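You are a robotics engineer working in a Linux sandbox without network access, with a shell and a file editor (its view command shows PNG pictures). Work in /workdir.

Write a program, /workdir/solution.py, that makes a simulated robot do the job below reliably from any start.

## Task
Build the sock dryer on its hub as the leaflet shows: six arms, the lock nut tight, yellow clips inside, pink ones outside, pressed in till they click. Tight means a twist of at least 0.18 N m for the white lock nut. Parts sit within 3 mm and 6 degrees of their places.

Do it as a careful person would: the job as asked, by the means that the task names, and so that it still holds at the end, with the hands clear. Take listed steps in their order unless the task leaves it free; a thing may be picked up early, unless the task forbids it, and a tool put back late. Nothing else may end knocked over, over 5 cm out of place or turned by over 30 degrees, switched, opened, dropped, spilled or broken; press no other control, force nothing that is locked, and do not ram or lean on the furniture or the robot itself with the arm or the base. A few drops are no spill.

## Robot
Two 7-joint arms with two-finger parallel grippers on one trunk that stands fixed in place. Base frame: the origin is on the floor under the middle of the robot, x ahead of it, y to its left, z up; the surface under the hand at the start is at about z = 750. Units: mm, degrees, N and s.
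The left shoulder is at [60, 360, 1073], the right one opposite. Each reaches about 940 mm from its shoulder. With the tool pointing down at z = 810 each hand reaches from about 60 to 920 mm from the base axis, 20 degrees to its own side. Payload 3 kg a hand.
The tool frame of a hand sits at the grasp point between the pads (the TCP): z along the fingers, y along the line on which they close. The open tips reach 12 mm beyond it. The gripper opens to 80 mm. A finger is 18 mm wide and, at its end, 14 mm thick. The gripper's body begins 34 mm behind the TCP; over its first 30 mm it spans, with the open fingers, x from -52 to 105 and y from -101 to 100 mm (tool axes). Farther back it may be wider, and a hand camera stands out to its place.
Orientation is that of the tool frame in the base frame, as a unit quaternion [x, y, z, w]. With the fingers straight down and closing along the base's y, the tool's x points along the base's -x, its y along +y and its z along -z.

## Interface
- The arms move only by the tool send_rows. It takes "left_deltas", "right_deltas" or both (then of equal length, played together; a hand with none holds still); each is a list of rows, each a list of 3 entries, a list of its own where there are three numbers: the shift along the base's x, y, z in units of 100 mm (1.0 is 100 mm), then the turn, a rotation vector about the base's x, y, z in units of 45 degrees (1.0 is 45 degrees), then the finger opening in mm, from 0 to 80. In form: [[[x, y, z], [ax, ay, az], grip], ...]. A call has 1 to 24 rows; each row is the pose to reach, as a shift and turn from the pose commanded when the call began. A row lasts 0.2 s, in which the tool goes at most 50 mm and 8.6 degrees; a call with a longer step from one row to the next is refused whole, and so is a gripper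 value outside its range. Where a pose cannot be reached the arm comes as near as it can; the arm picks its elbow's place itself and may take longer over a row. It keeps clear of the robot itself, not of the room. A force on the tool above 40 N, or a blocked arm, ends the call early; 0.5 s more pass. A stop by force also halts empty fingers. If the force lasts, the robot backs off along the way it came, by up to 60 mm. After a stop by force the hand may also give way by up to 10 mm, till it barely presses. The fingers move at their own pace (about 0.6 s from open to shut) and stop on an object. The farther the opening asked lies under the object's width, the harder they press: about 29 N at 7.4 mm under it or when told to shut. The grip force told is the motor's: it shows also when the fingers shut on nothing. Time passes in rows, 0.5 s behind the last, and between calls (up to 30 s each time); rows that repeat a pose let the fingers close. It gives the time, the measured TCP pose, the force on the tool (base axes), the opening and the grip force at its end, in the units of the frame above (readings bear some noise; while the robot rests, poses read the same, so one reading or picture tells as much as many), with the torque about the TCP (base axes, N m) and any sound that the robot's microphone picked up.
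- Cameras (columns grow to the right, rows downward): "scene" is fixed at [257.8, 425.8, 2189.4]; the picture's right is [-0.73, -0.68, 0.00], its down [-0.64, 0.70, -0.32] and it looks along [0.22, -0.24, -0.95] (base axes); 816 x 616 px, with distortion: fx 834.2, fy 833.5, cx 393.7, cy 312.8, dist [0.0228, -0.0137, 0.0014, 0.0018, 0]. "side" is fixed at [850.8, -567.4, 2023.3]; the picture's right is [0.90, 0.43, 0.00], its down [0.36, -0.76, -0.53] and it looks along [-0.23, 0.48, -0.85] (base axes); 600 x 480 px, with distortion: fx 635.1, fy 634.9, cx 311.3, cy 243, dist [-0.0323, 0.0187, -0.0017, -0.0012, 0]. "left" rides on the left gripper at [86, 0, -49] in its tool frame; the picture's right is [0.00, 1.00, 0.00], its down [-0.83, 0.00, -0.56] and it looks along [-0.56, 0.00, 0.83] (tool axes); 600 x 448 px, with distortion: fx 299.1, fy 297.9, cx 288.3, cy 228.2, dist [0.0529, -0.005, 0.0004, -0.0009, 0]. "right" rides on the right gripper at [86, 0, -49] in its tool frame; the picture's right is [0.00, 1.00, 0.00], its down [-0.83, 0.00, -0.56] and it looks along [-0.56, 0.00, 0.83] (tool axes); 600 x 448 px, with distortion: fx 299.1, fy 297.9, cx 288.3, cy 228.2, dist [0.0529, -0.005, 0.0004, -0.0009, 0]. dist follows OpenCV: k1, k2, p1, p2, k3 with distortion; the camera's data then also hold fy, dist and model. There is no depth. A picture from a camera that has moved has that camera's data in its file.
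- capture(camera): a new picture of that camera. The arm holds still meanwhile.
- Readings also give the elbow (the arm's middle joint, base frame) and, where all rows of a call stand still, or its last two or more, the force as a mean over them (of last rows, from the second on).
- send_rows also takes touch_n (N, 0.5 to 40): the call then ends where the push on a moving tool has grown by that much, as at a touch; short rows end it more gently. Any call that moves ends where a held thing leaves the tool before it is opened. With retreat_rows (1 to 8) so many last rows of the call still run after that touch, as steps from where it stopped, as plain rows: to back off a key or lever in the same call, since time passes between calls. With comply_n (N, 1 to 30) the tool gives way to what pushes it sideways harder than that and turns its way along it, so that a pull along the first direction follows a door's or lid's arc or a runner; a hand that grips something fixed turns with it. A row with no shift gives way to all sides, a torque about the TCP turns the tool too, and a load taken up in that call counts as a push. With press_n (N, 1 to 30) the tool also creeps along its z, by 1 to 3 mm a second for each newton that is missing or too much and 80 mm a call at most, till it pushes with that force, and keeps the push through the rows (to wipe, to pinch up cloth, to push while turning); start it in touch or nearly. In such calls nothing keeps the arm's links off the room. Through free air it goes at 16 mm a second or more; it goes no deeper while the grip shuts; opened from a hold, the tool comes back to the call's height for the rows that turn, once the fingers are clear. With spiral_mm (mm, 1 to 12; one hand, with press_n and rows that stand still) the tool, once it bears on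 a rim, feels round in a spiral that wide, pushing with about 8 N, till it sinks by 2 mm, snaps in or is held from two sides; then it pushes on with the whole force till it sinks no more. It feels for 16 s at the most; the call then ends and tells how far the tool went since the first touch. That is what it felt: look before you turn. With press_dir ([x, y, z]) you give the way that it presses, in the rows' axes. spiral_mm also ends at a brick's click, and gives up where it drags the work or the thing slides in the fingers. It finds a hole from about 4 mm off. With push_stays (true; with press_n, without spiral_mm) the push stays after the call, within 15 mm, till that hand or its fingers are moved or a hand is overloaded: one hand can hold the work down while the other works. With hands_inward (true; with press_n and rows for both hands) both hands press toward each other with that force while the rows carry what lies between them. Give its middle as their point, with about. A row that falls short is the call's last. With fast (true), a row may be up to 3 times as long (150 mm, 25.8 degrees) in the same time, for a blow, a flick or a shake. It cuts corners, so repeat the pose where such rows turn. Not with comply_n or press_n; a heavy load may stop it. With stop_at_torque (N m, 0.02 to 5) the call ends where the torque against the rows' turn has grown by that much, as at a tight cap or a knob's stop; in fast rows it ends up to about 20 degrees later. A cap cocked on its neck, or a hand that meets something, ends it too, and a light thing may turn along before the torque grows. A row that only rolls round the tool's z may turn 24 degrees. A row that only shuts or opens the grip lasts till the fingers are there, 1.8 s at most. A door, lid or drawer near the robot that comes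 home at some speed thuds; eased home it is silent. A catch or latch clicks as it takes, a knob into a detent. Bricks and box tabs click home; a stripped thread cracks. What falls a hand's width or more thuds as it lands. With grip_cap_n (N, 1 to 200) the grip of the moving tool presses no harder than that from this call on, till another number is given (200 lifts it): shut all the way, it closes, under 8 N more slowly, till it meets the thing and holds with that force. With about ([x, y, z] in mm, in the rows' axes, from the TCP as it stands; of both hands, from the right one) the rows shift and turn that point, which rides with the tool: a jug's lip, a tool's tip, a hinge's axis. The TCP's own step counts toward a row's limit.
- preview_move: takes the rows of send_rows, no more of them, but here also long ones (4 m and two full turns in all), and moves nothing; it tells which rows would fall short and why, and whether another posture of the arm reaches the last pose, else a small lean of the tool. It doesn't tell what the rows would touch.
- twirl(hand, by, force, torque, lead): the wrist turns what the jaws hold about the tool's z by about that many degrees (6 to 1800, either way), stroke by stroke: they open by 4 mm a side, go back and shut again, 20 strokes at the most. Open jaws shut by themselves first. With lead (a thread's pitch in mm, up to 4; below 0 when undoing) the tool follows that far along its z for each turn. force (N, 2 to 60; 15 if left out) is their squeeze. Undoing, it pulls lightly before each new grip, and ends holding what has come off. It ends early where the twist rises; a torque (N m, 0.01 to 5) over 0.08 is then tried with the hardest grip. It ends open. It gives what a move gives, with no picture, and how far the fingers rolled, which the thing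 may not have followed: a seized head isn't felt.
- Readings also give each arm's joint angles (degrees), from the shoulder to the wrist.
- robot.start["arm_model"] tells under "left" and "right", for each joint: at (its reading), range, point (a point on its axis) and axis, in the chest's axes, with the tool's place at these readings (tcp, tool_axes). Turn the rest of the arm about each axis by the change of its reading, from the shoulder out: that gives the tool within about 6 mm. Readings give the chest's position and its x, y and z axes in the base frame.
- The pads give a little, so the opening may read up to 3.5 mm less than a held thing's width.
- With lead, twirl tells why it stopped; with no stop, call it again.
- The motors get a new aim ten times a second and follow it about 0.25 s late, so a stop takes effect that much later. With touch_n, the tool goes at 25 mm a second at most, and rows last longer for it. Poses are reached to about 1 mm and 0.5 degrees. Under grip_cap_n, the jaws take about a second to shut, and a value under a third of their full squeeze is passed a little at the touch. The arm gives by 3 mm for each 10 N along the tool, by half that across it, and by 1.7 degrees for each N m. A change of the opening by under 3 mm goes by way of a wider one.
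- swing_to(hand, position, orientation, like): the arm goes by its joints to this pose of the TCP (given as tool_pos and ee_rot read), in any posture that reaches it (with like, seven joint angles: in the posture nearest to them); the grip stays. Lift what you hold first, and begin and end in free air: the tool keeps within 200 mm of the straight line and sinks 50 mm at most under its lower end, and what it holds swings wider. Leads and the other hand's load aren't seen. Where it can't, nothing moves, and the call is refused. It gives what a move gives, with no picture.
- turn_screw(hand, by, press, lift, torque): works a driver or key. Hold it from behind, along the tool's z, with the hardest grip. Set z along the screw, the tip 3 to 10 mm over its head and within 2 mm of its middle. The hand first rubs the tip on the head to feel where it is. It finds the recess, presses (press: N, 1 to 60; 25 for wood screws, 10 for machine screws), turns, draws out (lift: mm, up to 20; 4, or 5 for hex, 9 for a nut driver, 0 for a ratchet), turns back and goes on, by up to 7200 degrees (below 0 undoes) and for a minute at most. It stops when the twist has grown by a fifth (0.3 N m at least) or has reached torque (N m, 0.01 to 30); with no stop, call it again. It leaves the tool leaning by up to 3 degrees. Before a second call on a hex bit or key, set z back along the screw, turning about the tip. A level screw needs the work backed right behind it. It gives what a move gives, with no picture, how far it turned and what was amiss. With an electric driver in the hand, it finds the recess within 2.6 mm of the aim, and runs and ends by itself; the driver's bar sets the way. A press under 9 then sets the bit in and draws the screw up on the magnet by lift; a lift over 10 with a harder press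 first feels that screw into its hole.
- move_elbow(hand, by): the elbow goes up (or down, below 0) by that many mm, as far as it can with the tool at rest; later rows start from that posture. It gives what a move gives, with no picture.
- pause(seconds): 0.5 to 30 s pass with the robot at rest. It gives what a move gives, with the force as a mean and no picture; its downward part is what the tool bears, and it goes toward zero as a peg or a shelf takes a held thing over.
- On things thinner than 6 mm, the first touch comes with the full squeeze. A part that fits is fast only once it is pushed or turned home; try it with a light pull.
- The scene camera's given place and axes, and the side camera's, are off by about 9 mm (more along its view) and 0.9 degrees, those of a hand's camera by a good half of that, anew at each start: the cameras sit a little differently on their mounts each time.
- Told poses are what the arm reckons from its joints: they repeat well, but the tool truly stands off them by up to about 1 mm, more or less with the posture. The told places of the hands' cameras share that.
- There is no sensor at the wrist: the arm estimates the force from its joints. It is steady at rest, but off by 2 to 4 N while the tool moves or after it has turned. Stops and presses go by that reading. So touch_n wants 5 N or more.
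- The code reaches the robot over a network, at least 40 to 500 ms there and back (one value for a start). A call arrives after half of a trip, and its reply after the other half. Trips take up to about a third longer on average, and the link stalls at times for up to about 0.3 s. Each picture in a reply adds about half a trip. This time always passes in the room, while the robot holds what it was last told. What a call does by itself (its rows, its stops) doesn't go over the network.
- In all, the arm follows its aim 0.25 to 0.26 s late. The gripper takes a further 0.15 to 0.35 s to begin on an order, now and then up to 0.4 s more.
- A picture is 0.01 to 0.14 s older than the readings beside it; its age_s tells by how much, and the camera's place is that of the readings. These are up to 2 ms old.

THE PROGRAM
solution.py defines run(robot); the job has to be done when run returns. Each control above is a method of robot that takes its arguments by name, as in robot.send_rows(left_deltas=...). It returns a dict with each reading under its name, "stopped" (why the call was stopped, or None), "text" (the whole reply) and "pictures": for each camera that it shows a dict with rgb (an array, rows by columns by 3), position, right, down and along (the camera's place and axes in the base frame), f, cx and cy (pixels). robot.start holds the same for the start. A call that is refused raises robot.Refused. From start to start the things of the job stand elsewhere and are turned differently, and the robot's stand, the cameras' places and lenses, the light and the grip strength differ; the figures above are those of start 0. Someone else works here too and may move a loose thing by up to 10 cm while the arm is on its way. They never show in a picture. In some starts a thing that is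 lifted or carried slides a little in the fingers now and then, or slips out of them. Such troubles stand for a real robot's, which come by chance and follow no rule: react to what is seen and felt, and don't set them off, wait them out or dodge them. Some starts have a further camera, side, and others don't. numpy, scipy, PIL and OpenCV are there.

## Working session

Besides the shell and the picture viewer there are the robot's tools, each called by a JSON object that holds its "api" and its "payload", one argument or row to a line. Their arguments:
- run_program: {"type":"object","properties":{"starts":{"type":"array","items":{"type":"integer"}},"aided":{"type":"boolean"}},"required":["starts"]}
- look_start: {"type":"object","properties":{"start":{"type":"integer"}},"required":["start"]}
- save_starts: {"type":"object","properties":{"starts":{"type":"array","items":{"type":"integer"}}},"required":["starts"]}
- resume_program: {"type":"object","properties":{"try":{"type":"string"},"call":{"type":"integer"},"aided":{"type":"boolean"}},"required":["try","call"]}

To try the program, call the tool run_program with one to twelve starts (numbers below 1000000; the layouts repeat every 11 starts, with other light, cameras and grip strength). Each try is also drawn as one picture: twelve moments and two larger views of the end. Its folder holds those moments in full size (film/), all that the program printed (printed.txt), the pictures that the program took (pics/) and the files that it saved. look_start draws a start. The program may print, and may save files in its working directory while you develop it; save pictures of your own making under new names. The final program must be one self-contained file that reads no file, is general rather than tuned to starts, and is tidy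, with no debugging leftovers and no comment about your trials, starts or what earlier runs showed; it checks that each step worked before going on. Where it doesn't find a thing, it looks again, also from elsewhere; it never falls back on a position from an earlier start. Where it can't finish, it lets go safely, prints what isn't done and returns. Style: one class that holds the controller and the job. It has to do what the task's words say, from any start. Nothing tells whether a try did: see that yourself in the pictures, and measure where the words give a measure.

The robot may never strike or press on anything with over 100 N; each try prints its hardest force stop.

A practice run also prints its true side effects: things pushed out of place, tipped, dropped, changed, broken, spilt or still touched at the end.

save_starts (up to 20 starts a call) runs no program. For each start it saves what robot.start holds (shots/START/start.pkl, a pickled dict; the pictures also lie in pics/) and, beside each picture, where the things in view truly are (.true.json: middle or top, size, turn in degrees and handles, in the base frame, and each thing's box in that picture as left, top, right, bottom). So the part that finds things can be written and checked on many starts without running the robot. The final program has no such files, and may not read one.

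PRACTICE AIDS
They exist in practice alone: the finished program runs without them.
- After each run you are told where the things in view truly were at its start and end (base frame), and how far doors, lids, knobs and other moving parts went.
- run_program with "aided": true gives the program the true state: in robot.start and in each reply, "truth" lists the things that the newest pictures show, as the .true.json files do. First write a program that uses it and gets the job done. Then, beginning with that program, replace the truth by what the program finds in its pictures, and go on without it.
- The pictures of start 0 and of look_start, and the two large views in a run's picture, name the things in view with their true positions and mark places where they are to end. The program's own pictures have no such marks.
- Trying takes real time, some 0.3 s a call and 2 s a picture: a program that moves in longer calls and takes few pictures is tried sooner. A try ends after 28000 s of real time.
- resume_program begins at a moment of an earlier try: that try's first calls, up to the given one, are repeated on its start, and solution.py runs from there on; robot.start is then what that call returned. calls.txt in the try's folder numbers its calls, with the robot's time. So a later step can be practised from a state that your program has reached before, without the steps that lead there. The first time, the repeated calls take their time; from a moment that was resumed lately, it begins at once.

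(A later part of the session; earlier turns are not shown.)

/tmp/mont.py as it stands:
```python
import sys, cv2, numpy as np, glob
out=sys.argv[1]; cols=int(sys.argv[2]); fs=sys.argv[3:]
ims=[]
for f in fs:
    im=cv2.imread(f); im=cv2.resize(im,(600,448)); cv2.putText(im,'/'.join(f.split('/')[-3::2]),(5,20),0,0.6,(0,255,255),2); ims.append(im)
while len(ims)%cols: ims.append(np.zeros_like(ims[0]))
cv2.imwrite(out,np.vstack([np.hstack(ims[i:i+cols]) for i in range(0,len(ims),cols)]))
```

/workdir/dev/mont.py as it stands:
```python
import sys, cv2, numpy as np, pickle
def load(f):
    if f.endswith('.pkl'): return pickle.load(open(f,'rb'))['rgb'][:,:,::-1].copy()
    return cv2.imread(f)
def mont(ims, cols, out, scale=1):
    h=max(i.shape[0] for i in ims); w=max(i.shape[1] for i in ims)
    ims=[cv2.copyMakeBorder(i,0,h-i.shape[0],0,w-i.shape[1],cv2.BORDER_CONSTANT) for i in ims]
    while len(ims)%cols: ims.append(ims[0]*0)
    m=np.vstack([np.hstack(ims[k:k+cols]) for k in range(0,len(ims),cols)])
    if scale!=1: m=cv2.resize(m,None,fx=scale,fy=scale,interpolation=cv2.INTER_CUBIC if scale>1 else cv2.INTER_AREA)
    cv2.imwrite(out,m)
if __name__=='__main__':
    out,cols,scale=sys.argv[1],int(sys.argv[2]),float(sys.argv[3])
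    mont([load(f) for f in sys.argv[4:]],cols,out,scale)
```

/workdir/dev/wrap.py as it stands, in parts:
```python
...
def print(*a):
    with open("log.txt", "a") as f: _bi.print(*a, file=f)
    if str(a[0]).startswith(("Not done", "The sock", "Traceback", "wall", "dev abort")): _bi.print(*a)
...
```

{"api": "run_program", "payload": {
  "starts": [152,153,154,155,156,157,158,159,160,161,162,163]
}}

```text
start 152: the program ran to its end; ended at 895 s after 333 calls; force stops 0; side effects: none; picture: runs/057_start152/film.png
truly, at the start (base frame, mm): teal dryer arm middle [588.0, 174.0, 758.0], turned -105.0 degrees; teal dryer arm middle [439.0, -106.0, 758.0], turned -106.0 degrees; teal dryer arm middle [478.0, 201.0, 758.0], turned -126.0 degrees; teal dryer arm middle [819.0, 361.0, 758.0], turned -121.0 degrees; teal dryer arm middle [764.0, 155.0, 758.0], turned -86.0 degrees; teal dryer arm middle [567.0, 345.0, 758.0], turned 158.0 degrees; yellow swivel clip middle [474.0, -228.0, 788.0], turned -10.0 degrees; yellow swivel clip middle [478.0, -273.0, 788.0], turned 1.0 degrees; yellow swivel clip middle [482.0, -318.0, 788.0], turned 12.0 degrees; yellow swivel clip middle [520.0, -224.0, 788.0], turned -7.0 degrees; yellow swivel clip middle [524.0, -269.0, 788.0], turned 4.0 degrees; yellow swivel clip middle [528.0, -313.0, 788.0], turned 15.0 degrees; pink swivel clip middle [674.0, -300.0, 788.0], turned 5.0 degrees; pink swivel clip middle [689.0, -343.0, 788.0], turned 16.0 degrees; pink swivel clip middle [704.0, -385.0, 788.0], turned 27.0 degrees; pink swivel clip middle [717.0, -285.0, 788.0], turned 8.0 degrees
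truly, at the end (base frame, mm): teal dryer arm middle [694.0, -92.0, 836.0], turned -30.0 degrees; teal dryer arm middle [693.0, -7.0, 836.0], turned 31.0 degrees; teal dryer arm middle [547.0, -7.0, 836.0], turned 150.0 degrees; teal dryer arm middle [547.0, -92.0, 836.0], turned -150.0 degrees; teal dryer arm middle [620.0, -134.0, 836.0], turned -90.0 degrees; teal dryer arm middle [620.0, 34.0, 836.0], turned 90.0 degrees; yellow swivel clip middle [694.0, -92.0, 867.0], turned -29.0 degrees; yellow swivel clip middle [547.0, -92.0, 867.0], turned 30.0 degrees; yellow swivel clip middle [621.0, 35.0, 867.0], turned 90.0 degrees; yellow swivel clip middle [547.0, -7.0, 867.0], turned -30.0 degrees; yellow swivel clip middle [694.0, -7.0, 867.0], turned 31.0 degrees; yellow swivel clip middle [620.0, -135.0, 867.0], turned 90.0 degrees; pink swivel clip middle [502.0, 19.0, 867.0], turned -31.0 degrees; pink swivel clip middle [620.0, 87.0, 867.0], turned 90.0 degrees; pink swivel clip middle [739.0, -118.0, 867.0], turned 151.0 degrees; pink swivel clip middle [502.0, -118.0, 867.0], turned 29.0 degrees
Planning anew: the arm slipped out of the left hand.
The sock dryer is built.

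start 153: the program ran to its end; ended at 866 s after 332 calls; force stops 0; side effects: none; picture: runs/057_start153/film.png
truly, at the start (base frame, mm): teal dryer arm middle [618.0, 187.0, 758.0], turned -177.0 degrees; teal dryer arm middle [907.0, 218.0, 758.0], turned 12.0 degrees; teal dryer arm middle [558.0, 292.0, 758.0], turned -54.0 degrees; teal dryer arm middle [776.0, 160.0, 758.0], turned -176.0 degrees; teal dryer arm middle [703.0, 245.0, 758.0], turned -3.0 degrees; teal dryer arm middle [774.0, 337.0, 758.0], turned 60.0 degrees; yellow swivel clip middle [536.0, -197.0, 788.0], turned -20.0 degrees; yellow swivel clip middle [532.0, -242.0, 788.0], turned -9.0 degrees; yellow swivel clip middle [528.0, -287.0, 788.0], turned 2.0 degrees; yellow swivel clip middle [582.0, -201.0, 788.0], turned -17.0 degrees; yellow swivel clip middle [578.0, -246.0, 788.0], turned -6.0 degrees; yellow swivel clip middle [574.0, -291.0, 788.0], turned 5.0 degrees; pink swivel clip middle [793.0, -293.0, 788.0], turned -28.0 degrees; pink swivel clip middle [782.0, -336.0, 788.0], turned -17.0 degrees; pink swivel clip middle [772.0, -380.0, 788.0], turned -6.0 degrees; pink swivel clip middle [838.0, -303.0, 788.0], turned -25.0 degrees
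truly, at the end (base frame, mm): teal dryer arm middle [743.0, -92.0, 836.0], turned -29.0 degrees; teal dryer arm middle [743.0, -7.0, 836.0], turned 31.0 degrees; teal dryer arm middle [671.0, -135.0, 836.0], turned -89.0 degrees; teal dryer arm middle [597.0, -8.0, 836.0], turned 150.0 degrees; teal dryer arm middle [597.0, -91.0, 836.0], turned -151.0 degrees; teal dryer arm middle [669.0, 34.0, 836.0], turned 91.0 degrees; yellow swivel clip middle [744.0, -92.0, 867.0], turned -29.0 degrees; yellow swivel clip middle [596.0, -8.0, 867.0], turned -30.0 degrees; yellow swivel clip middle [671.0, -136.0, 867.0], turned 91.0 degrees; yellow swivel clip middle [596.0, -92.0, 867.0], turned 30.0 degrees; yellow swivel clip middle [743.0, -7.0, 867.0], turned 31.0 degrees; yellow swivel clip middle [669.0, 35.0, 867.0], turned 90.0 degrees; pink swivel clip middle [789.0, -118.0, 867.0], turned -30.0 degrees; pink swivel clip middle [669.0, 87.0, 867.0], turned 90.0 degrees; pink swivel clip middle [671.0, -188.0, 867.0], turned 91.0 degrees; pink swivel clip middle [788.0, 20.0, 867.0], turned 31.0 degrees
The sock dryer is built.

start 154: the program ran to its end; ended at 875 s after 365 calls; force stops 0; side effects: none; picture: runs/057_start154/film.png
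truly, at the start (base frame, mm): teal dryer arm middle [839.0, 180.0, 758.0], turned -88.0 degrees; teal dryer arm middle [680.0, 341.0, 758.0], turned -8.0 degrees; teal dryer arm middle [598.0, 502.0, 758.0], turned -49.0 degrees; teal dryer arm middle [816.0, 316.0, 758.0], turned -136.0 degrees; teal dryer arm middle [499.0, 416.0, 758.0], turned -69.0 degrees; teal dryer arm middle [829.0, 517.0, 758.0], turned 6.0 degrees; yellow swivel clip middle [546.0, -173.0, 788.0], turned -22.0 degrees; yellow swivel clip middle [540.0, -218.0, 788.0], turned -11.0 degrees; yellow swivel clip middle [535.0, -262.0, 788.0], turned 0.0 degrees; yellow swivel clip middle [591.0, -179.0, 788.0], turned -19.0 degrees; yellow swivel clip middle [586.0, -223.0, 788.0], turned -8.0 degrees; yellow swivel clip middle [580.0, -268.0, 788.0], turned 3.0 degrees; pink swivel clip middle [733.0, -62.0, 788.0], turned -21.0 degrees; pink swivel clip middle [729.0, -107.0, 788.0], turned -10.0 degrees; pink swivel clip middle [724.0, -151.0, 788.0], turned 1.0 degrees; pink swivel clip middle [779.0, -67.0, 788.0], turned -18.0 degrees
truly, at the end (base frame, mm): teal dryer arm middle [670.0, 184.0, 836.0], turned 90.0 degrees; teal dryer arm middle [743.0, 58.0, 836.0], turned -30.0 degrees; teal dryer arm middle [597.0, 58.0, 836.0], turned -150.0 degrees; teal dryer arm middle [597.0, 142.0, 836.0], turned 150.0 degrees; teal dryer arm middle [670.0, 16.0, 836.0], turned -90.0 degrees; teal dryer arm middle [743.0, 142.0, 836.0], turned 30.0 degrees; yellow swivel clip middle [596.0, 142.0, 867.0], turned -30.0 degrees; yellow swivel clip middle [744.0, 142.0, 867.0], turned 30.0 degrees; yellow swivel clip middle [670.0, 15.0, 867.0], turned 90.0 degrees; yellow swivel clip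 middle [743.0, 57.0, 867.0], turned -30.0 degrees; yellow swivel clip middle [670.0, 185.0, 867.0], turned 90.0 degrees; yellow swivel clip middle [596.0, 57.0, 867.0], turned 30.0 degrees; pink swivel clip middle [670.0, -37.0, 867.0], turned -91.0 degrees; pink swivel clip middle [670.0, 237.0, 867.0], turned -90.0 degrees; pink swivel clip middle [789.0, 168.0, 867.0], turned 30.0 degrees; pink swivel clip middle [551.0, 168.0, 867.0], turned -29.0 degrees
Planning anew: the arm is not where it was seen.
Planning anew: the arm sits in the fingers otherwise than planned.
Planning anew: the arm sits in the fingers otherwise than planned.
Planning anew: the arm sits in the fingers otherwise than planned.
Planning anew: the arm sits in the fingers otherwise than planned.
Planning anew: the arm sits in the fingers otherwise than planned.
The sock dryer is built.

start 155: the program ran to its end; ended at 911 s after 366 calls; force stops 0; side effects: none; picture: runs/057_start155/film.png
truly, at the start (base frame, mm): teal dryer arm middle [368.0, 258.0, 758.0], turned -160.0 degrees; teal dryer arm middle [422.0, 348.0, 758.0], turned 20.0 degrees; teal dryer arm middle [411.0, 448.0, 758.0], turned 150.0 degrees; teal dryer arm middle [515.0, 320.0, 758.0], turned 92.0 degrees; teal dryer arm middle [655.0, 272.0, 758.0], turned 9.0 degrees; teal dryer arm middle [643.0, 393.0, 758.0], turned 43.0 degrees; yellow swivel clip middle [373.0, -143.0, 788.0], turned 2.0 degrees; yellow swivel clip middle [387.0, -186.0, 788.0], turned 13.0 degrees; yellow swivel clip middle [400.0, -229.0, 788.0], turned 24.0 degrees; yellow swivel clip middle [417.0, -129.0, 788.0], turned 5.0 degrees; yellow swivel clip middle [431.0, -172.0, 788.0], turned 16.0 degrees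; yellow swivel clip middle [444.0, -215.0, 788.0], turned 27.0 degrees; pink swivel clip middle [549.0, -216.0, 788.0], turned -3.0 degrees; pink swivel clip middle [558.0, -260.0, 788.0], turned 8.0 degrees; pink swivel clip middle [567.0, -304.0, 788.0], turned 19.0 degrees; pink swivel clip middle [594.0, -207.0, 788.0], turned 0.0 degrees
truly, at the end (base frame, mm): teal dryer arm middle [447.0, 9.0, 836.0], turned -150.0 degrees; teal dryer arm middle [593.0, 8.0, 836.0], turned -30.0 degrees; teal dryer arm middle [447.0, 93.0, 836.0], turned 150.0 degrees; teal dryer arm middle [593.0, 93.0, 836.0], turned 31.0 degrees; teal dryer arm middle [519.0, -34.0, 836.0], turned -90.0 degrees; teal dryer arm middle [520.0, 134.0, 836.0], turned 90.0 degrees; yellow swivel clip middle [593.0, 93.0, 867.0], turned -149.0 degrees; yellow swivel clip middle [446.0, 8.0, 867.0], turned 30.0 degrees; yellow swivel clip middle [520.0, 135.0, 867.0], turned 90.0 degrees; yellow swivel clip middle [593.0, 8.0, 867.0], turned -29.0 degrees; yellow swivel clip middle [447.0, 94.0, 867.0], turned -31.0 degrees; yellow swivel clip middle [519.0, -34.0, 867.0], turned 90.0 degrees; pink swivel clip middle [401.0, -18.0, 867.0], turned 30.0 degrees; pink swivel clip middle [402.0, 120.0, 867.0], turned 149.0 degrees; pink swivel clip middle [519.0, -86.0, 867.0], turned 90.0 degrees; pink swivel clip middle [638.0, 120.0, 867.0], turned 30.0 degrees
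Planning anew: the arm slipped out of the left hand.
Planning anew: the fingers met something on their way in.
Planning anew: the yellow clip slipped out of the right hand.
The sock dryer is built.

start 156: the program ran to its end; ended at 825 s after 315 calls; force stops 0; side effects: none; picture: runs/057_start156/film.png
truly, at the start (base frame, mm): teal dryer arm middle [553.0, 189.0, 758.0], turned 20.0 degrees; teal dryer arm middle [709.0, 163.0, 758.0], turned -169.0 degrees; teal dryer arm middle [606.0, 328.0, 758.0], turned 25.0 degrees; teal dryer arm middle [838.0, 85.0, 758.0], turned -25.0 degrees; teal dryer arm middle [870.0, 232.0, 758.0], turned -56.0 degrees; teal dryer arm middle [778.0, 358.0, 758.0], turned 88.0 degrees; yellow swivel clip middle [523.0, -290.0, 788.0], turned -1.0 degrees; yellow swivel clip middle [534.0, -334.0, 788.0], turned 10.0 degrees; yellow swivel clip middle [544.0, -378.0, 788.0], turned 21.0 degrees; yellow swivel clip middle [567.0, -279.0, 788.0], turned 2.0 degrees; yellow swivel clip middle [578.0, -323.0, 788.0], turned 13.0 degrees; yellow swivel clip middle [589.0, -367.0, 788.0], turned 24.0 degrees; pink swivel clip middle [678.0, -270.0, 788.0], turned -24.0 degrees; pink swivel clip middle [672.0, -314.0, 788.0], turned -13.0 degrees; pink swivel clip middle [665.0, -359.0, 788.0], turned -2.0 degrees; pink swivel clip middle [724.0, -276.0, 788.0], turned -21.0 degrees
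truly, at the end (base frame, mm): teal dryer arm middle [743.0, -8.0, 836.0], turned 31.0 degrees; teal dryer arm middle [597.0, -93.0, 836.0], turned -150.0 degrees; teal dryer arm middle [670.0, -134.0, 836.0], turned -90.0 degrees; teal dryer arm middle [597.0, -9.0, 836.0], turned 150.0 degrees; teal dryer arm middle [743.0, -93.0, 836.0], turned -30.0 degrees; teal dryer arm middle [670.0, 33.0, 836.0], turned 91.0 degrees; yellow swivel clip middle [743.0, -93.0, 867.0], turned -30.0 degrees; yellow swivel clip middle [743.0, -8.0, 867.0], turned 31.0 degrees; yellow swivel clip middle [670.0, 34.0, 867.0], turned 91.0 degrees; yellow swivel clip middle [596.0, -8.0, 867.0], turned -29.0 degrees; yellow swivel clip middle [596.0, -93.0, 867.0], turned 30.0 degrees; yellow swivel clip middle [670.0, -135.0, 867.0], turned 91.0 degrees; pink swivel clip middle [551.0, 17.0, 867.0], turned -30.0 degrees; pink swivel clip middle [788.0, -119.0, 867.0], turned 149.0 degrees; pink swivel clip middle [551.0, -119.0, 867.0], turned 30.0 degrees; pink swivel clip middle [788.0, 19.0, 867.0], turned 30.0 degrees
The sock dryer is built.

start 157: the program ran to its end; ended at 842 s after 295 calls; force stops 0; side effects: none; picture: runs/057_start157/film.png
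truly, at the start (base frame, mm): teal dryer arm middle [706.0, 92.0, 758.0], turned -147.0 degrees; teal dryer arm middle [556.0, 161.0, 758.0], turned -176.0 degrees; teal dryer arm middle [552.0, 248.0, 758.0], turned -167.0 degrees; teal dryer arm middle [767.0, 188.0, 758.0], turned -168.0 degrees; teal dryer arm middle [602.0, 328.0, 758.0], turned -175.0 degrees; teal dryer arm middle [785.0, 308.0, 758.0], turned -34.0 degrees; yellow swivel clip middle [507.0, -249.0, 788.0], turned -14.0 degrees; yellow swivel clip middle [508.0, -294.0, 788.0], turned -3.0 degrees; yellow swivel clip middle [509.0, -339.0, 788.0], turned 8.0 degrees; yellow swivel clip middle [553.0, -248.0, 788.0], turned -11.0 degrees; yellow swivel clip middle [554.0, -293.0, 788.0], turned 0.0 degrees; yellow swivel clip middle [555.0, -338.0, 788.0], turned 11.0 degrees; pink swivel clip middle [654.0, -381.0, 788.0], turned -2.0 degrees; pink swivel clip middle [664.0, -425.0, 788.0], turned 9.0 degrees; pink swivel clip middle [674.0, -469.0, 788.0], turned 20.0 degrees; pink swivel clip middle [699.0, -371.0, 788.0], turned 1.0 degrees
truly, at the end (base frame, mm): teal dryer arm middle [669.0, -184.0, 836.0], turned -90.0 degrees; teal dryer arm middle [597.0, -58.0, 836.0], turned 150.0 degrees; teal dryer arm middle [670.0, -16.0, 836.0], turned 90.0 degrees; teal dryer arm middle [596.0, -142.0, 836.0], turned -150.0 degrees; teal dryer arm middle [742.0, -58.0, 836.0], turned 30.0 degrees; teal dryer arm middle [742.0, -143.0, 836.0], turned -30.0 degrees; yellow swivel clip middle [743.0, -143.0, 867.0], turned -31.0 degrees; yellow swivel clip middle [743.0, -58.0, 867.0], turned 30.0 degrees; yellow swivel clip middle [596.0, -142.0, 867.0], turned 30.0 degrees; yellow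 swivel clip middle [596.0, -57.0, 867.0], turned -30.0 degrees; yellow swivel clip middle [670.0, -15.0, 867.0], turned 91.0 degrees; yellow swivel clip middle [669.0, -184.0, 867.0], turned 90.0 degrees; pink swivel clip middle [552.0, -31.0, 867.0], turned -30.0 degrees; pink swivel clip middle [669.0, 37.0, 867.0], turned 91.0 degrees; pink swivel clip middle [787.0, -169.0, 867.0], turned 149.0 degrees; pink swivel clip middle [788.0, -32.0, 867.0], turned 31.0 degrees
Planning anew: the arm is not where it was seen.
The sock dryer is built.

start 158: the program ran to its end; ended at 798 s after 301 calls; force stops 0; side effects: none; picture: runs/057_start158/film.png
truly, at the start (base frame, mm): teal dryer arm middle [521.0, 190.0, 758.0], turned 88.0 degrees; teal dryer arm middle [698.0, 386.0, 758.0], turned -163.0 degrees; teal dryer arm middle [541.0, 327.0, 758.0], turned -43.0 degrees; teal dryer arm middle [718.0, 236.0, 758.0], turned 37.0 degrees; teal dryer arm middle [540.0, 437.0, 758.0], turned 13.0 degrees; teal dryer arm middle [833.0, 381.0, 758.0], turned 106.0 degrees; yellow swivel clip middle [542.0, -185.0, 788.0], turned 0.0 degrees; yellow swivel clip middle [554.0, -228.0, 788.0], turned 11.0 degrees; yellow swivel clip middle [565.0, -272.0, 788.0], turned 22.0 degrees; yellow swivel clip middle [587.0, -173.0, 788.0], turned 3.0 degrees; yellow swivel clip middle [598.0, -217.0, 788.0], turned 14.0 degrees; yellow swivel clip middle [610.0, -260.0, 788.0], turned 25.0 degrees; pink swivel clip middle [670.0, -155.0, 788.0], turned -11.0 degrees; pink swivel clip middle [673.0, -200.0, 788.0], turned 0.0 degrees; pink swivel clip middle [676.0, -245.0, 788.0], turned 11.0 degrees; pink swivel clip middle [716.0, -152.0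, 788.0], turned -8.0 degrees
truly, at the end (base frame, mm): teal dryer arm middle [597.0, 9.0, 836.0], turned -150.0 degrees; teal dryer arm middle [597.0, 93.0, 836.0], turned 150.0 degrees; teal dryer arm middle [670.0, -33.0, 836.0], turned -89.0 degrees; teal dryer arm middle [670.0, 135.0, 836.0], turned 90.0 degrees; teal dryer arm middle [743.0, 9.0, 836.0], turned -29.0 degrees; teal dryer arm middle [742.0, 93.0, 836.0], turned 31.0 degrees; yellow swivel clip middle [743.0, 9.0, 867.0], turned -29.0 degrees; yellow swivel clip middle [596.0, 9.0, 867.0], turned 30.0 degrees; yellow swivel clip middle [670.0, -34.0, 867.0], turned 91.0 degrees; yellow swivel clip middle [743.0, 93.0, 867.0], turned 31.0 degrees; yellow swivel clip middle [596.0, 93.0, 867.0], turned -30.0 degrees; yellow swivel clip middle [670.0, 136.0, 867.0], turned 91.0 degrees; pink swivel clip middle [670.0, 188.0, 867.0], turned -90.0 degrees; pink swivel clip middle [787.0, 120.0, 867.0], turned 31.0 degrees; pink swivel clip middle [671.0, -86.0, 867.0], turned 90.0 degrees; pink swivel clip middle [789.0, -16.0, 867.0], turned -28.0 degrees
The sock dryer is built.

start 159: the program ran to its end; ended at 746 s after 296 calls; force stops 0; side effects: none; picture: runs/057_start159/film.png
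truly, at the start (base frame, mm): teal dryer arm middle [552.0, 143.0, 758.0], turned -78.0 degrees; teal dryer arm middle [586.0, 303.0, 758.0], turned -8.0 degrees; teal dryer arm middle [547.0, 253.0, 758.0], turned 5.0 degrees; teal dryer arm middle [472.0, 150.0, 758.0], turned -107.0 degrees; teal dryer arm middle [747.0, 119.0, 758.0], turned 150.0 degrees; teal dryer arm middle [779.0, 239.0, 758.0], turned 94.0 degrees; yellow swivel clip middle [469.0, -286.0, 788.0], turned -5.0 degrees; yellow swivel clip middle [477.0, -330.0, 788.0], turned 6.0 degrees; yellow swivel clip middle [485.0, -375.0, 788.0], turned 17.0 degrees; yellow swivel clip middle [515.0, -278.0, 788.0], turned -2.0 degrees; yellow swivel clip middle [522.0, -323.0, 788.0], turned 9.0 degrees; yellow swivel clip middle [530.0, -367.0, 788.0], turned 20.0 degrees; pink swivel clip middle [608.0, -315.0, 788.0], turned 8.0 degrees; pink swivel clip middle [625.0, -356.0, 788.0], turned 19.0 degrees; pink swivel clip middle [642.0, -398.0, 788.0], turned 30.0 degrees; pink swivel clip middle [650.0, -297.0, 788.0], turned 11.0 degrees
truly, at the end (base frame, mm): teal dryer arm middle [620.0, -184.0, 836.0], turned -90.0 degrees; teal dryer arm middle [693.0, -142.0, 836.0], turned -30.0 degrees; teal dryer arm middle [693.0, -58.0, 836.0], turned 30.0 degrees; teal dryer arm middle [547.0, -141.0, 836.0], turned -151.0 degrees; teal dryer arm middle [547.0, -57.0, 836.0], turned 150.0 degrees; teal dryer arm middle [621.0, -15.0, 836.0], turned 90.0 degrees; yellow swivel clip middle [547.0, -57.0, 867.0], turned -31.0 degrees; yellow swivel clip middle [546.0, -141.0, 867.0], turned 29.0 degrees; yellow swivel clip middle [620.0, -184.0, 867.0], turned 89.0 degrees; yellow swivel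 clip middle [693.0, -143.0, 867.0], turned -30.0 degrees; yellow swivel clip middle [694.0, -57.0, 867.0], turned 30.0 degrees; yellow swivel clip middle [621.0, -15.0, 867.0], turned 90.0 degrees; pink swivel clip middle [502.0, -30.0, 867.0], turned -31.0 degrees; pink swivel clip middle [501.0, -167.0, 867.0], turned 29.0 degrees; pink swivel clip middle [620.0, -236.0, 867.0], turned 89.0 degrees; pink swivel clip middle [739.0, -31.0, 867.0], turned 30.0 degrees
The sock dryer is built.

start 160: the program ran to its end; ended at 1007 s after 353 calls; force stops 0; side effects: none; picture: runs/057_start160/film.png
truly, at the start (base frame, mm): teal dryer arm middle [583.0, 310.0, 758.0], turned -20.0 degrees; teal dryer arm middle [425.0, 388.0, 758.0], turned 175.0 degrees; teal dryer arm middle [722.0, 124.0, 758.0], turned 36.0 degrees; teal dryer arm middle [483.0, 153.0, 758.0], turned -67.0 degrees; teal dryer arm middle [728.0, 239.0, 758.0], turned 25.0 degrees; teal dryer arm middle [392.0, 152.0, 758.0], turned 111.0 degrees; yellow swivel clip middle [416.0, -311.0, 788.0], turned -26.0 degrees; yellow swivel clip middle [408.0, -355.0, 788.0], turned -15.0 degrees; yellow swivel clip middle [399.0, -399.0, 788.0], turned -4.0 degrees; yellow swivel clip middle [461.0, -320.0, 788.0], turned -23.0 degrees; yellow swivel clip middle [453.0, -364.0, 788.0], turned -12.0 degrees; yellow swivel clip middle [444.0, -408.0, 788.0], turned -1.0 degrees; pink swivel clip middle [638.0, -314.0, 788.0], turned 0.0 degrees; pink swivel clip middle [650.0, -357.0, 788.0], turned 11.0 degrees; pink swivel clip middle [662.0, -401.0, 788.0], turned 22.0 degrees; pink swivel clip middle [683.0, -302.0, 788.0], turned 3.0 degrees
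truly, at the end (base frame, mm): teal dryer arm middle [570.0, -135.0, 836.0], turned -91.0 degrees; teal dryer arm middle [498.0, -8.0, 836.0], turned 150.0 degrees; teal dryer arm middle [644.0, -9.0, 836.0], turned 30.0 degrees; teal dryer arm middle [497.0, -92.0, 836.0], turned -151.0 degrees; teal dryer arm middle [643.0, -93.0, 836.0], turned -30.0 degrees; teal dryer arm middle [571.0, 34.0, 836.0], turned 90.0 degrees; yellow swivel clip middle [644.0, -94.0, 867.0], turned -30.0 degrees; yellow swivel clip middle [496.0, -92.0, 867.0], turned 30.0 degrees; yellow swivel clip middle [571.0, 34.0, 867.0], turned 90.0 degrees; yellow swivel clip middle [497.0, -7.0, 867.0], turned -31.0 degrees; yellow swivel clip middle [644.0, -8.0, 867.0], turned 30.0 degrees; yellow swivel clip middle [570.0, -136.0, 867.0], turned 89.0 degrees; pink swivel clip middle [452.0, 19.0, 867.0], turned -31.0 degrees; pink swivel clip middle [689.0, 18.0, 867.0], turned 30.0 degrees; pink swivel clip middle [688.0, -120.0, 867.0], turned 149.0 degrees; pink swivel clip middle [451.0, -118.0, 867.0], turned 30.0 degrees
The sock dryer is built.

start 161: the program ran to its end; ended at 782 s after 318 calls; force stops 0; side effects: none; picture: runs/057_start161/film.png
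truly, at the start (base frame, mm): teal dryer arm middle [226.0, 202.0, 758.0], turned 129.0 degrees; teal dryer arm middle [371.0, 269.0, 758.0], turned -73.0 degrees; teal dryer arm middle [326.0, 410.0, 758.0], turned 45.0 degrees; teal dryer arm middle [576.0, 295.0, 758.0], turned 9.0 degrees; teal dryer arm middle [580.0, 147.0, 758.0], turned -85.0 degrees; teal dryer arm middle [569.0, 375.0, 758.0], turned 7.0 degrees; yellow swivel clip middle [291.0, -218.0, 788.0], turned -5.0 degrees; yellow swivel clip middle [299.0, -262.0, 788.0], turned 6.0 degrees; yellow swivel clip middle [306.0, -306.0, 788.0], turned 17.0 degrees; yellow swivel clip middle [337.0, -210.0, 788.0], turned -2.0 degrees; yellow swivel clip middle [344.0, -254.0, 788.0], turned 9.0 degrees; yellow swivel clip middle [352.0, -299.0, 788.0], turned 20.0 degrees; pink swivel clip middle [461.0, -166.0, 788.0], turned -22.0 degrees; pink swivel clip middle [456.0, -211.0, 788.0], turned -11.0 degrees; pink swivel clip middle [450.0, -255.0, 788.0], turned 0.0 degrees; pink swivel clip middle [507.0, -171.0, 788.0], turned -19.0 degrees
truly, at the end (base frame, mm): teal dryer arm middle [419.0, 134.0, 836.0], turned 91.0 degrees; teal dryer arm middle [421.0, -34.0, 836.0], turned -89.0 degrees; teal dryer arm middle [347.0, 7.0, 836.0], turned -150.0 degrees; teal dryer arm middle [492.0, 93.0, 836.0], turned 31.0 degrees; teal dryer arm middle [347.0, 92.0, 836.0], turned 150.0 degrees; teal dryer arm middle [493.0, 9.0, 836.0], turned -30.0 degrees; yellow swivel clip middle [494.0, 9.0, 867.0], turned -30.0 degrees; yellow swivel clip middle [346.0, 92.0, 867.0], turned -30.0 degrees; yellow swivel clip middle [421.0, -35.0, 867.0], turned 90.0 degrees; yellow swivel clip middle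 [346.0, 7.0, 867.0], turned 30.0 degrees; yellow swivel clip middle [493.0, 93.0, 867.0], turned 30.0 degrees; yellow swivel clip middle [419.0, 135.0, 867.0], turned 91.0 degrees; pink swivel clip middle [539.0, -17.0, 867.0], turned -30.0 degrees; pink swivel clip middle [538.0, 120.0, 867.0], turned 31.0 degrees; pink swivel clip middle [301.0, 118.0, 867.0], turned 150.0 degrees; pink swivel clip middle [419.0, 187.0, 867.0], turned -89.0 degrees
The sock dryer is built.

start 162: the program ran to its end; ended at 838 s after 309 calls; force stops 0; side effects: none; picture: runs/057_start162/film.png
truly, at the start (base frame, mm): teal dryer arm middle [517.0, 188.0, 758.0], turned -95.0 degrees; teal dryer arm middle [594.0, 60.0, 758.0], turned -99.0 degrees; teal dryer arm middle [537.0, -84.0, 758.0], turned -99.0 degrees; teal dryer arm middle [697.0, 117.0, 758.0], turned -52.0 degrees; teal dryer arm middle [688.0, 286.0, 758.0], turned 22.0 degrees; teal dryer arm middle [812.0, 208.0, 758.0], turned 96.0 degrees; yellow swivel clip middle [557.0, -357.0, 788.0], turned 20.0 degrees; yellow swivel clip middle [582.0, -394.0, 788.0], turned 31.0 degrees; yellow swivel clip middle [608.0, -431.0, 788.0], turned 42.0 degrees; yellow swivel clip middle [595.0, -331.0, 788.0], turned 23.0 degrees; yellow swivel clip middle [620.0, -368.0, 788.0], turned 34.0 degrees; yellow swivel clip middle [646.0, -405.0, 788.0], turned 45.0 degrees; pink swivel clip middle [762.0, -308.0, 788.0], turned 0.0 degrees; pink swivel clip middle [774.0, -352.0, 788.0], turned 11.0 degrees; pink swivel clip middle [785.0, -395.0, 788.0], turned 22.0 degrees; pink swivel clip middle [807.0, -297.0, 788.0], turned 3.0 degrees
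truly, at the end (base frame, mm): teal dryer arm middle [721.0, -184.0, 836.0], turned -89.0 degrees; teal dryer arm middle [794.0, -141.0, 836.0], turned -29.0 degrees; teal dryer arm middle [793.0, -57.0, 836.0], turned 31.0 degrees; teal dryer arm middle [648.0, -142.0, 836.0], turned -149.0 degrees; teal dryer arm middle [648.0, -58.0, 836.0], turned 150.0 degrees; teal dryer arm middle [720.0, -16.0, 836.0], turned 91.0 degrees; yellow swivel clip middle [795.0, -141.0, 867.0], turned -29.0 degrees; yellow swivel clip middle [721.0, -185.0, 867.0], turned 91.0 degrees; yellow swivel clip middle [647.0, -58.0, 867.0], turned 150.0 degrees; yellow swivel clip middle [647.0, -143.0, 867.0], turned 30.0 degrees; yellow swivel clip middle [794.0, -56.0, 867.0], turned 31.0 degrees; yellow swivel clip middle [720.0, -15.0, 867.0], turned 91.0 degrees; pink swivel clip middle [602.0, -32.0, 867.0], turned -30.0 degrees; pink swivel clip middle [840.0, -167.0, 867.0], turned 150.0 degrees; pink swivel clip middle [719.0, 37.0, 867.0], turned 90.0 degrees; pink swivel clip middle [602.0, -169.0, 867.0], turned 30.0 degrees
The sock dryer is built.

start 163: the program ran to its end; ended at 909 s after 383 calls; force stops 0; side effects: none; picture: runs/057_start163/film.png
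truly, at the start (base frame, mm): teal dryer arm middle [588.0, 174.0, 758.0], turned -105.0 degrees; teal dryer arm middle [439.0, -106.0, 758.0], turned -106.0 degrees; teal dryer arm middle [478.0, 201.0, 758.0], turned -126.0 degrees; teal dryer arm middle [819.0, 361.0, 758.0], turned -121.0 degrees; teal dryer arm middle [764.0, 155.0, 758.0], turned -86.0 degrees; teal dryer arm middle [567.0, 345.0, 758.0], turned 158.0 degrees; yellow swivel clip middle [474.0, -228.0, 788.0], turned -10.0 degrees; yellow swivel clip middle [478.0, -273.0, 788.0], turned 1.0 degrees; yellow swivel clip middle [482.0, -317.0, 788.0], turned 12.0 degrees; yellow swivel clip middle [520.0, -224.0, 788.0], turned -7.0 degrees; yellow swivel clip middle [524.0, -268.0, 788.0], turned 4.0 degrees; yellow swivel clip middle [528.0, -313.0, 788.0], turned 15.0 degrees; pink swivel clip middle [674.0, -300.0, 788.0], turned 5.0 degrees; pink swivel clip middle [689.0, -343.0, 788.0], turned 16.0 degrees; pink swivel clip middle [705.0, -385.0, 788.0], turned 27.0 degrees; pink swivel clip middle [717.0, -285.0, 788.0], turned 8.0 degrees
truly, at the end (base frame, mm): teal dryer arm middle [693.0, -92.0, 836.0], turned -30.0 degrees; teal dryer arm middle [692.0, -8.0, 836.0], turned 31.0 degrees; teal dryer arm middle [547.0, -8.0, 836.0], turned 150.0 degrees; teal dryer arm middle [547.0, -93.0, 836.0], turned -150.0 degrees; teal dryer arm middle [621.0, -135.0, 836.0], turned -90.0 degrees; teal dryer arm middle [620.0, 34.0, 836.0], turned 90.0 degrees; yellow swivel clip middle [546.0, -8.0, 867.0], turned -31.0 degrees; yellow swivel clip middle [693.0, -92.0, 867.0], turned -30.0 degrees; yellow swivel clip middle [620.0, 35.0, 867.0], turned 89.0 degrees; yellow swivel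 clip middle [693.0, -7.0, 867.0], turned 32.0 degrees; yellow swivel clip middle [546.0, -93.0, 867.0], turned 30.0 degrees; yellow swivel clip middle [621.0, -135.0, 867.0], turned 90.0 degrees; pink swivel clip middle [501.0, -120.0, 867.0], turned 30.0 degrees; pink swivel clip middle [737.0, 19.0, 867.0], turned -150.0 degrees; pink swivel clip middle [621.0, -187.0, 867.0], turned 90.0 degrees; pink swivel clip middle [501.0, 18.0, 867.0], turned -31.0 degrees
Planning anew: the arm is not where it was seen.
The sock dryer is built.
```

```bash
cd /workdir; python3 /tmp/mont.py /tmp/m1.png 3 $(for d in runs/057_start*; do ls $d/pics/*.png | tail -1; done); cmp solution.py dev/old/final_v11.py && cmp solution.py runs/057_start163/solution.py && echo same; grep -n "open(\|DEV\|self.log\|^import\|^from" solution.py; for d in runs/057_start*; do echo $d $(grep -c twirl $d/calls.txt); done
python3 - <<'E'
import numpy as np
P={152:((620,-50),[(502,19),(620,87),(739,-118),(502,-118)]),153:((670,-50),[(789,-118),(669,87),(671,-188),(788,20)]),154:((670,100),[(670,-37),(670,237),(789,168),(551,168)]),155:((520,50),[(401,-18),(402,120),(519,-86),(638,120)]),156:((670,-50),[(551,17),(788,-119),(551,-119),(788,19)]),157:((670,-100),[(552,-31),(669,37),(787,-169),(788,-32)]),158:((670,50),[(670,188),(787,120),(671,-86),(789,-16)]),159:((620,-100),[(502,-30),(501,-167),(620,-236),(739,-31)]),160:((570,-50),[(452,19),(689,18),(688,-120),(451,-118)]),161:((420,50),[(539,-17),(538,120),(301,118),(419,187)]),162:((720,-100),[(602,-32),(840,-167),(719,37),(602,-169)]),163:((620,-50),[(501,-120),(737,19),(621,-187),(501,18)])}
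a=np.radians(np.arange(30,390,60)); ring=137*np.c_[np.cos(a),np.sin(a)]
print({k:round(float(max(np.linalg.norm(ring+h-p,axis=1).min() for p in ps)),1) for k,(h,ps) in P.items()})
E
```

```text
same
6:from contextlib import suppress
7:from itertools import product
8:from types import SimpleNamespace
10:import cv2
11:import numpy as np
12:from scipy.optimize import linear_sum_assignment
13:from scipy.spatial import ConvexHull, cKDTree
14:from scipy.spatial.transform import Rotation
runs/057_start152 4
runs/057_start153 4
runs/057_start154 5
runs/057_start155 4
runs/057_start156 4
runs/057_start157 5
runs/057_start158 4
runs/057_start159 4
runs/057_start160 4
runs/057_start161 4
runs/057_start162 4
runs/057_start163 4
{152: 0.8, 153: 1.6, 154: 0.6, 155: 1.6, 156: 1.5, 157: 1.7, 158: 2.5, 159: 1.6, 160: 1.6, 161: 1.6, 162: 2.0, 163: 1.7}
```

View /tmp/m1.png

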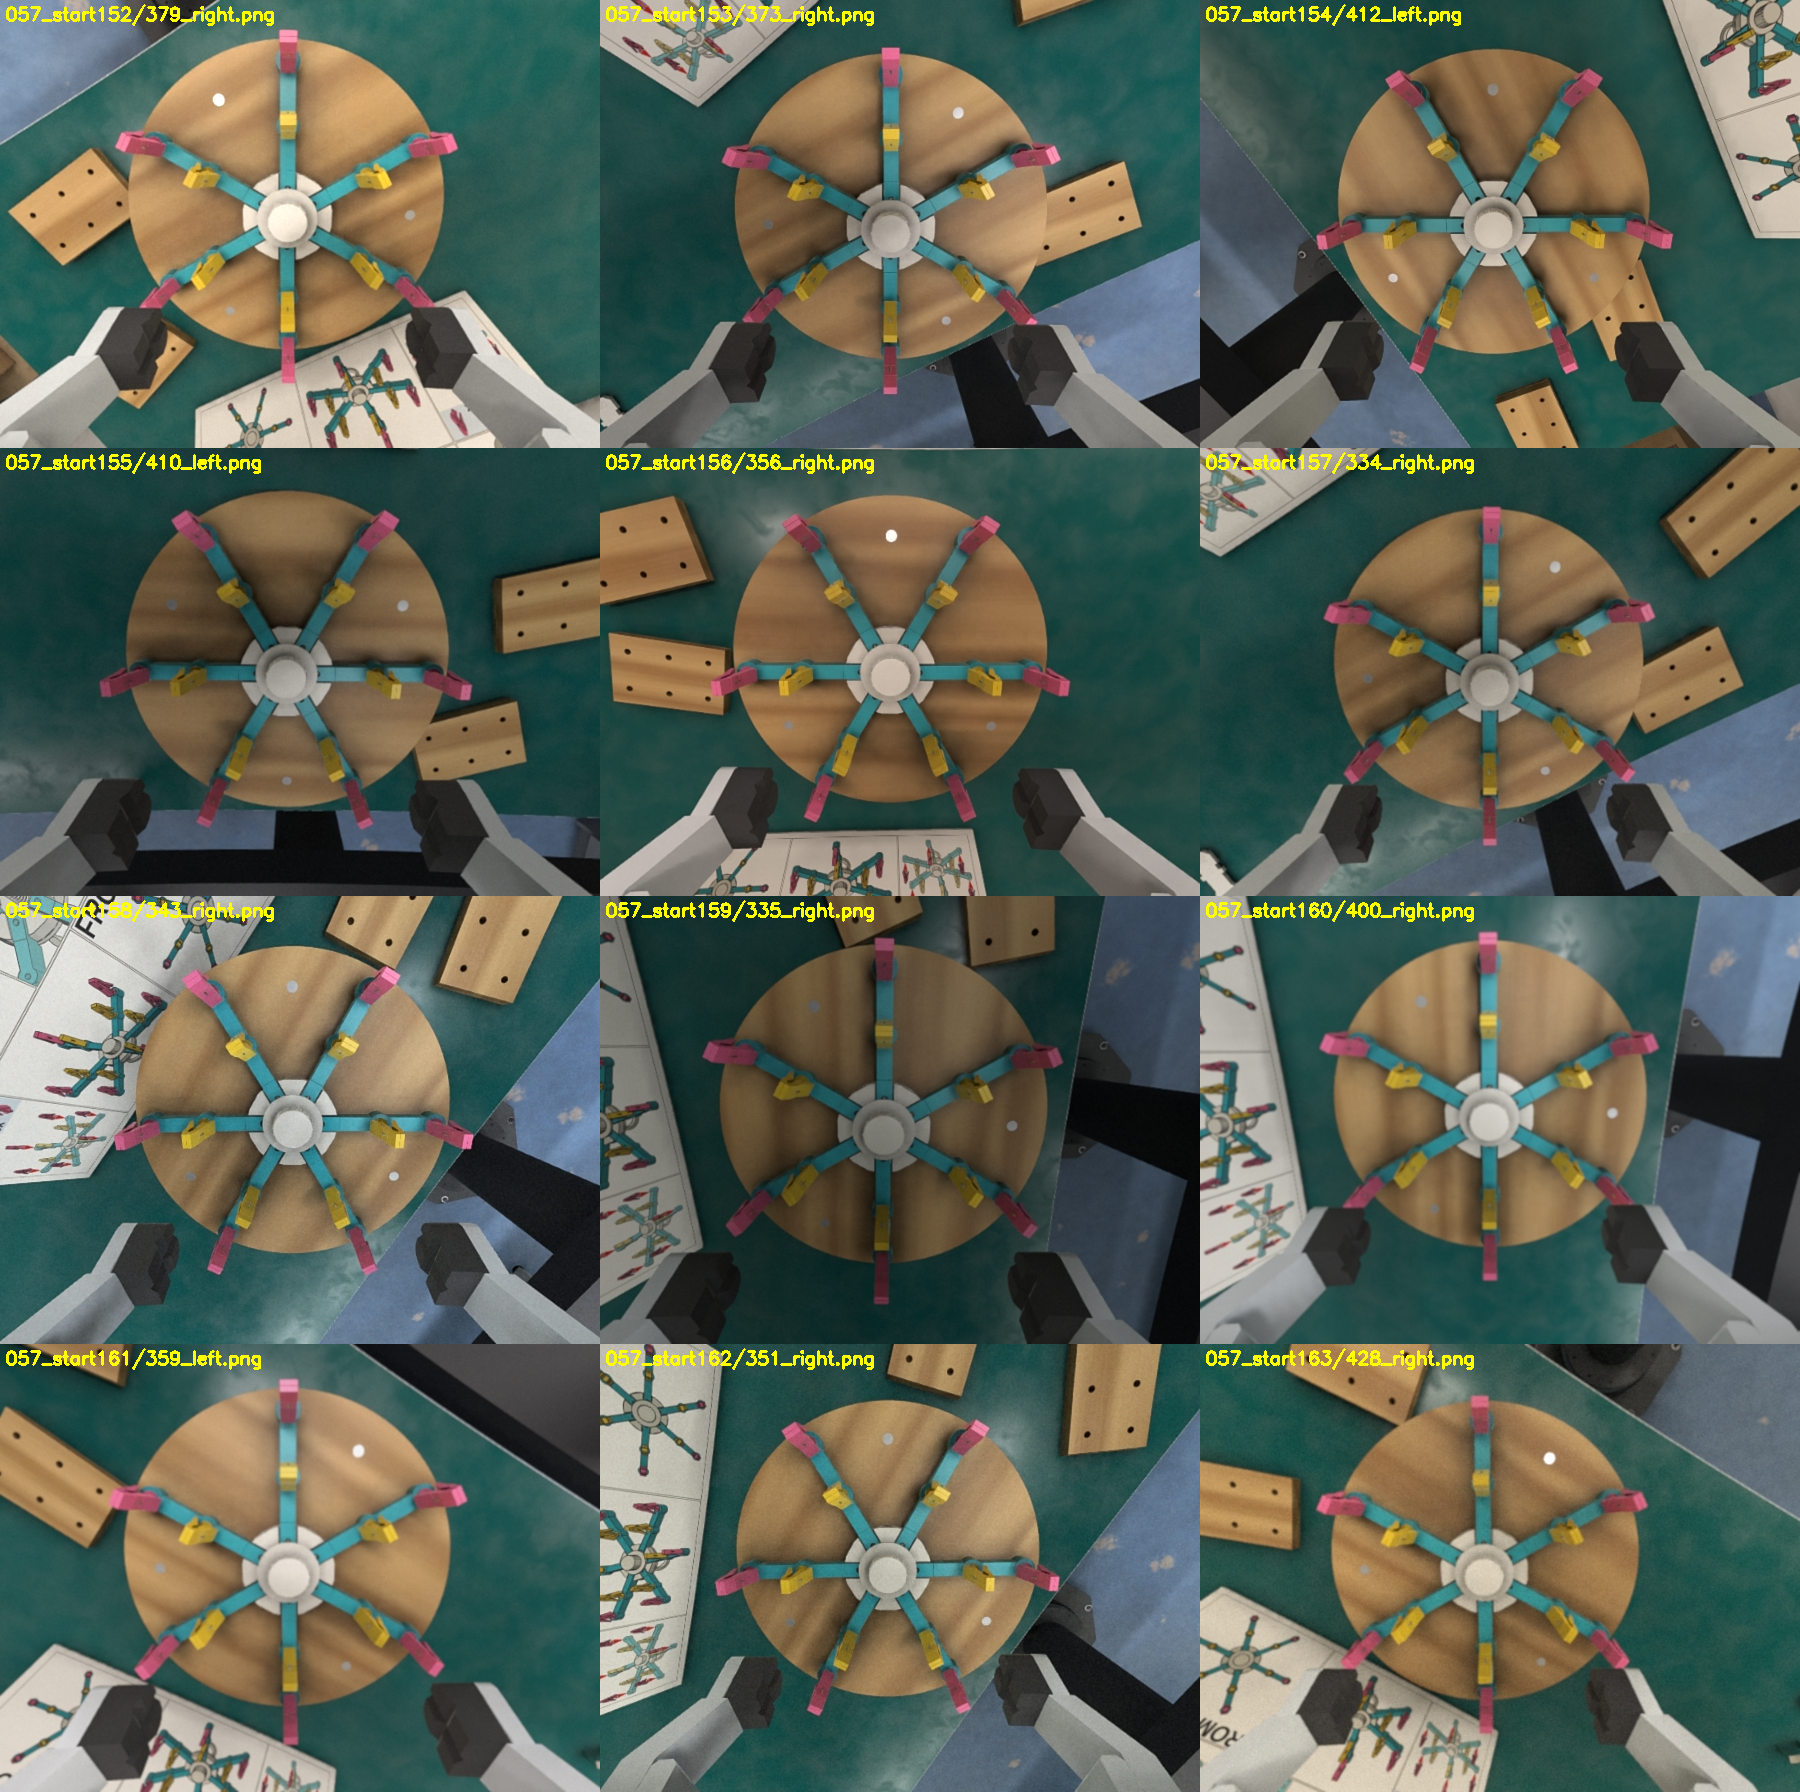

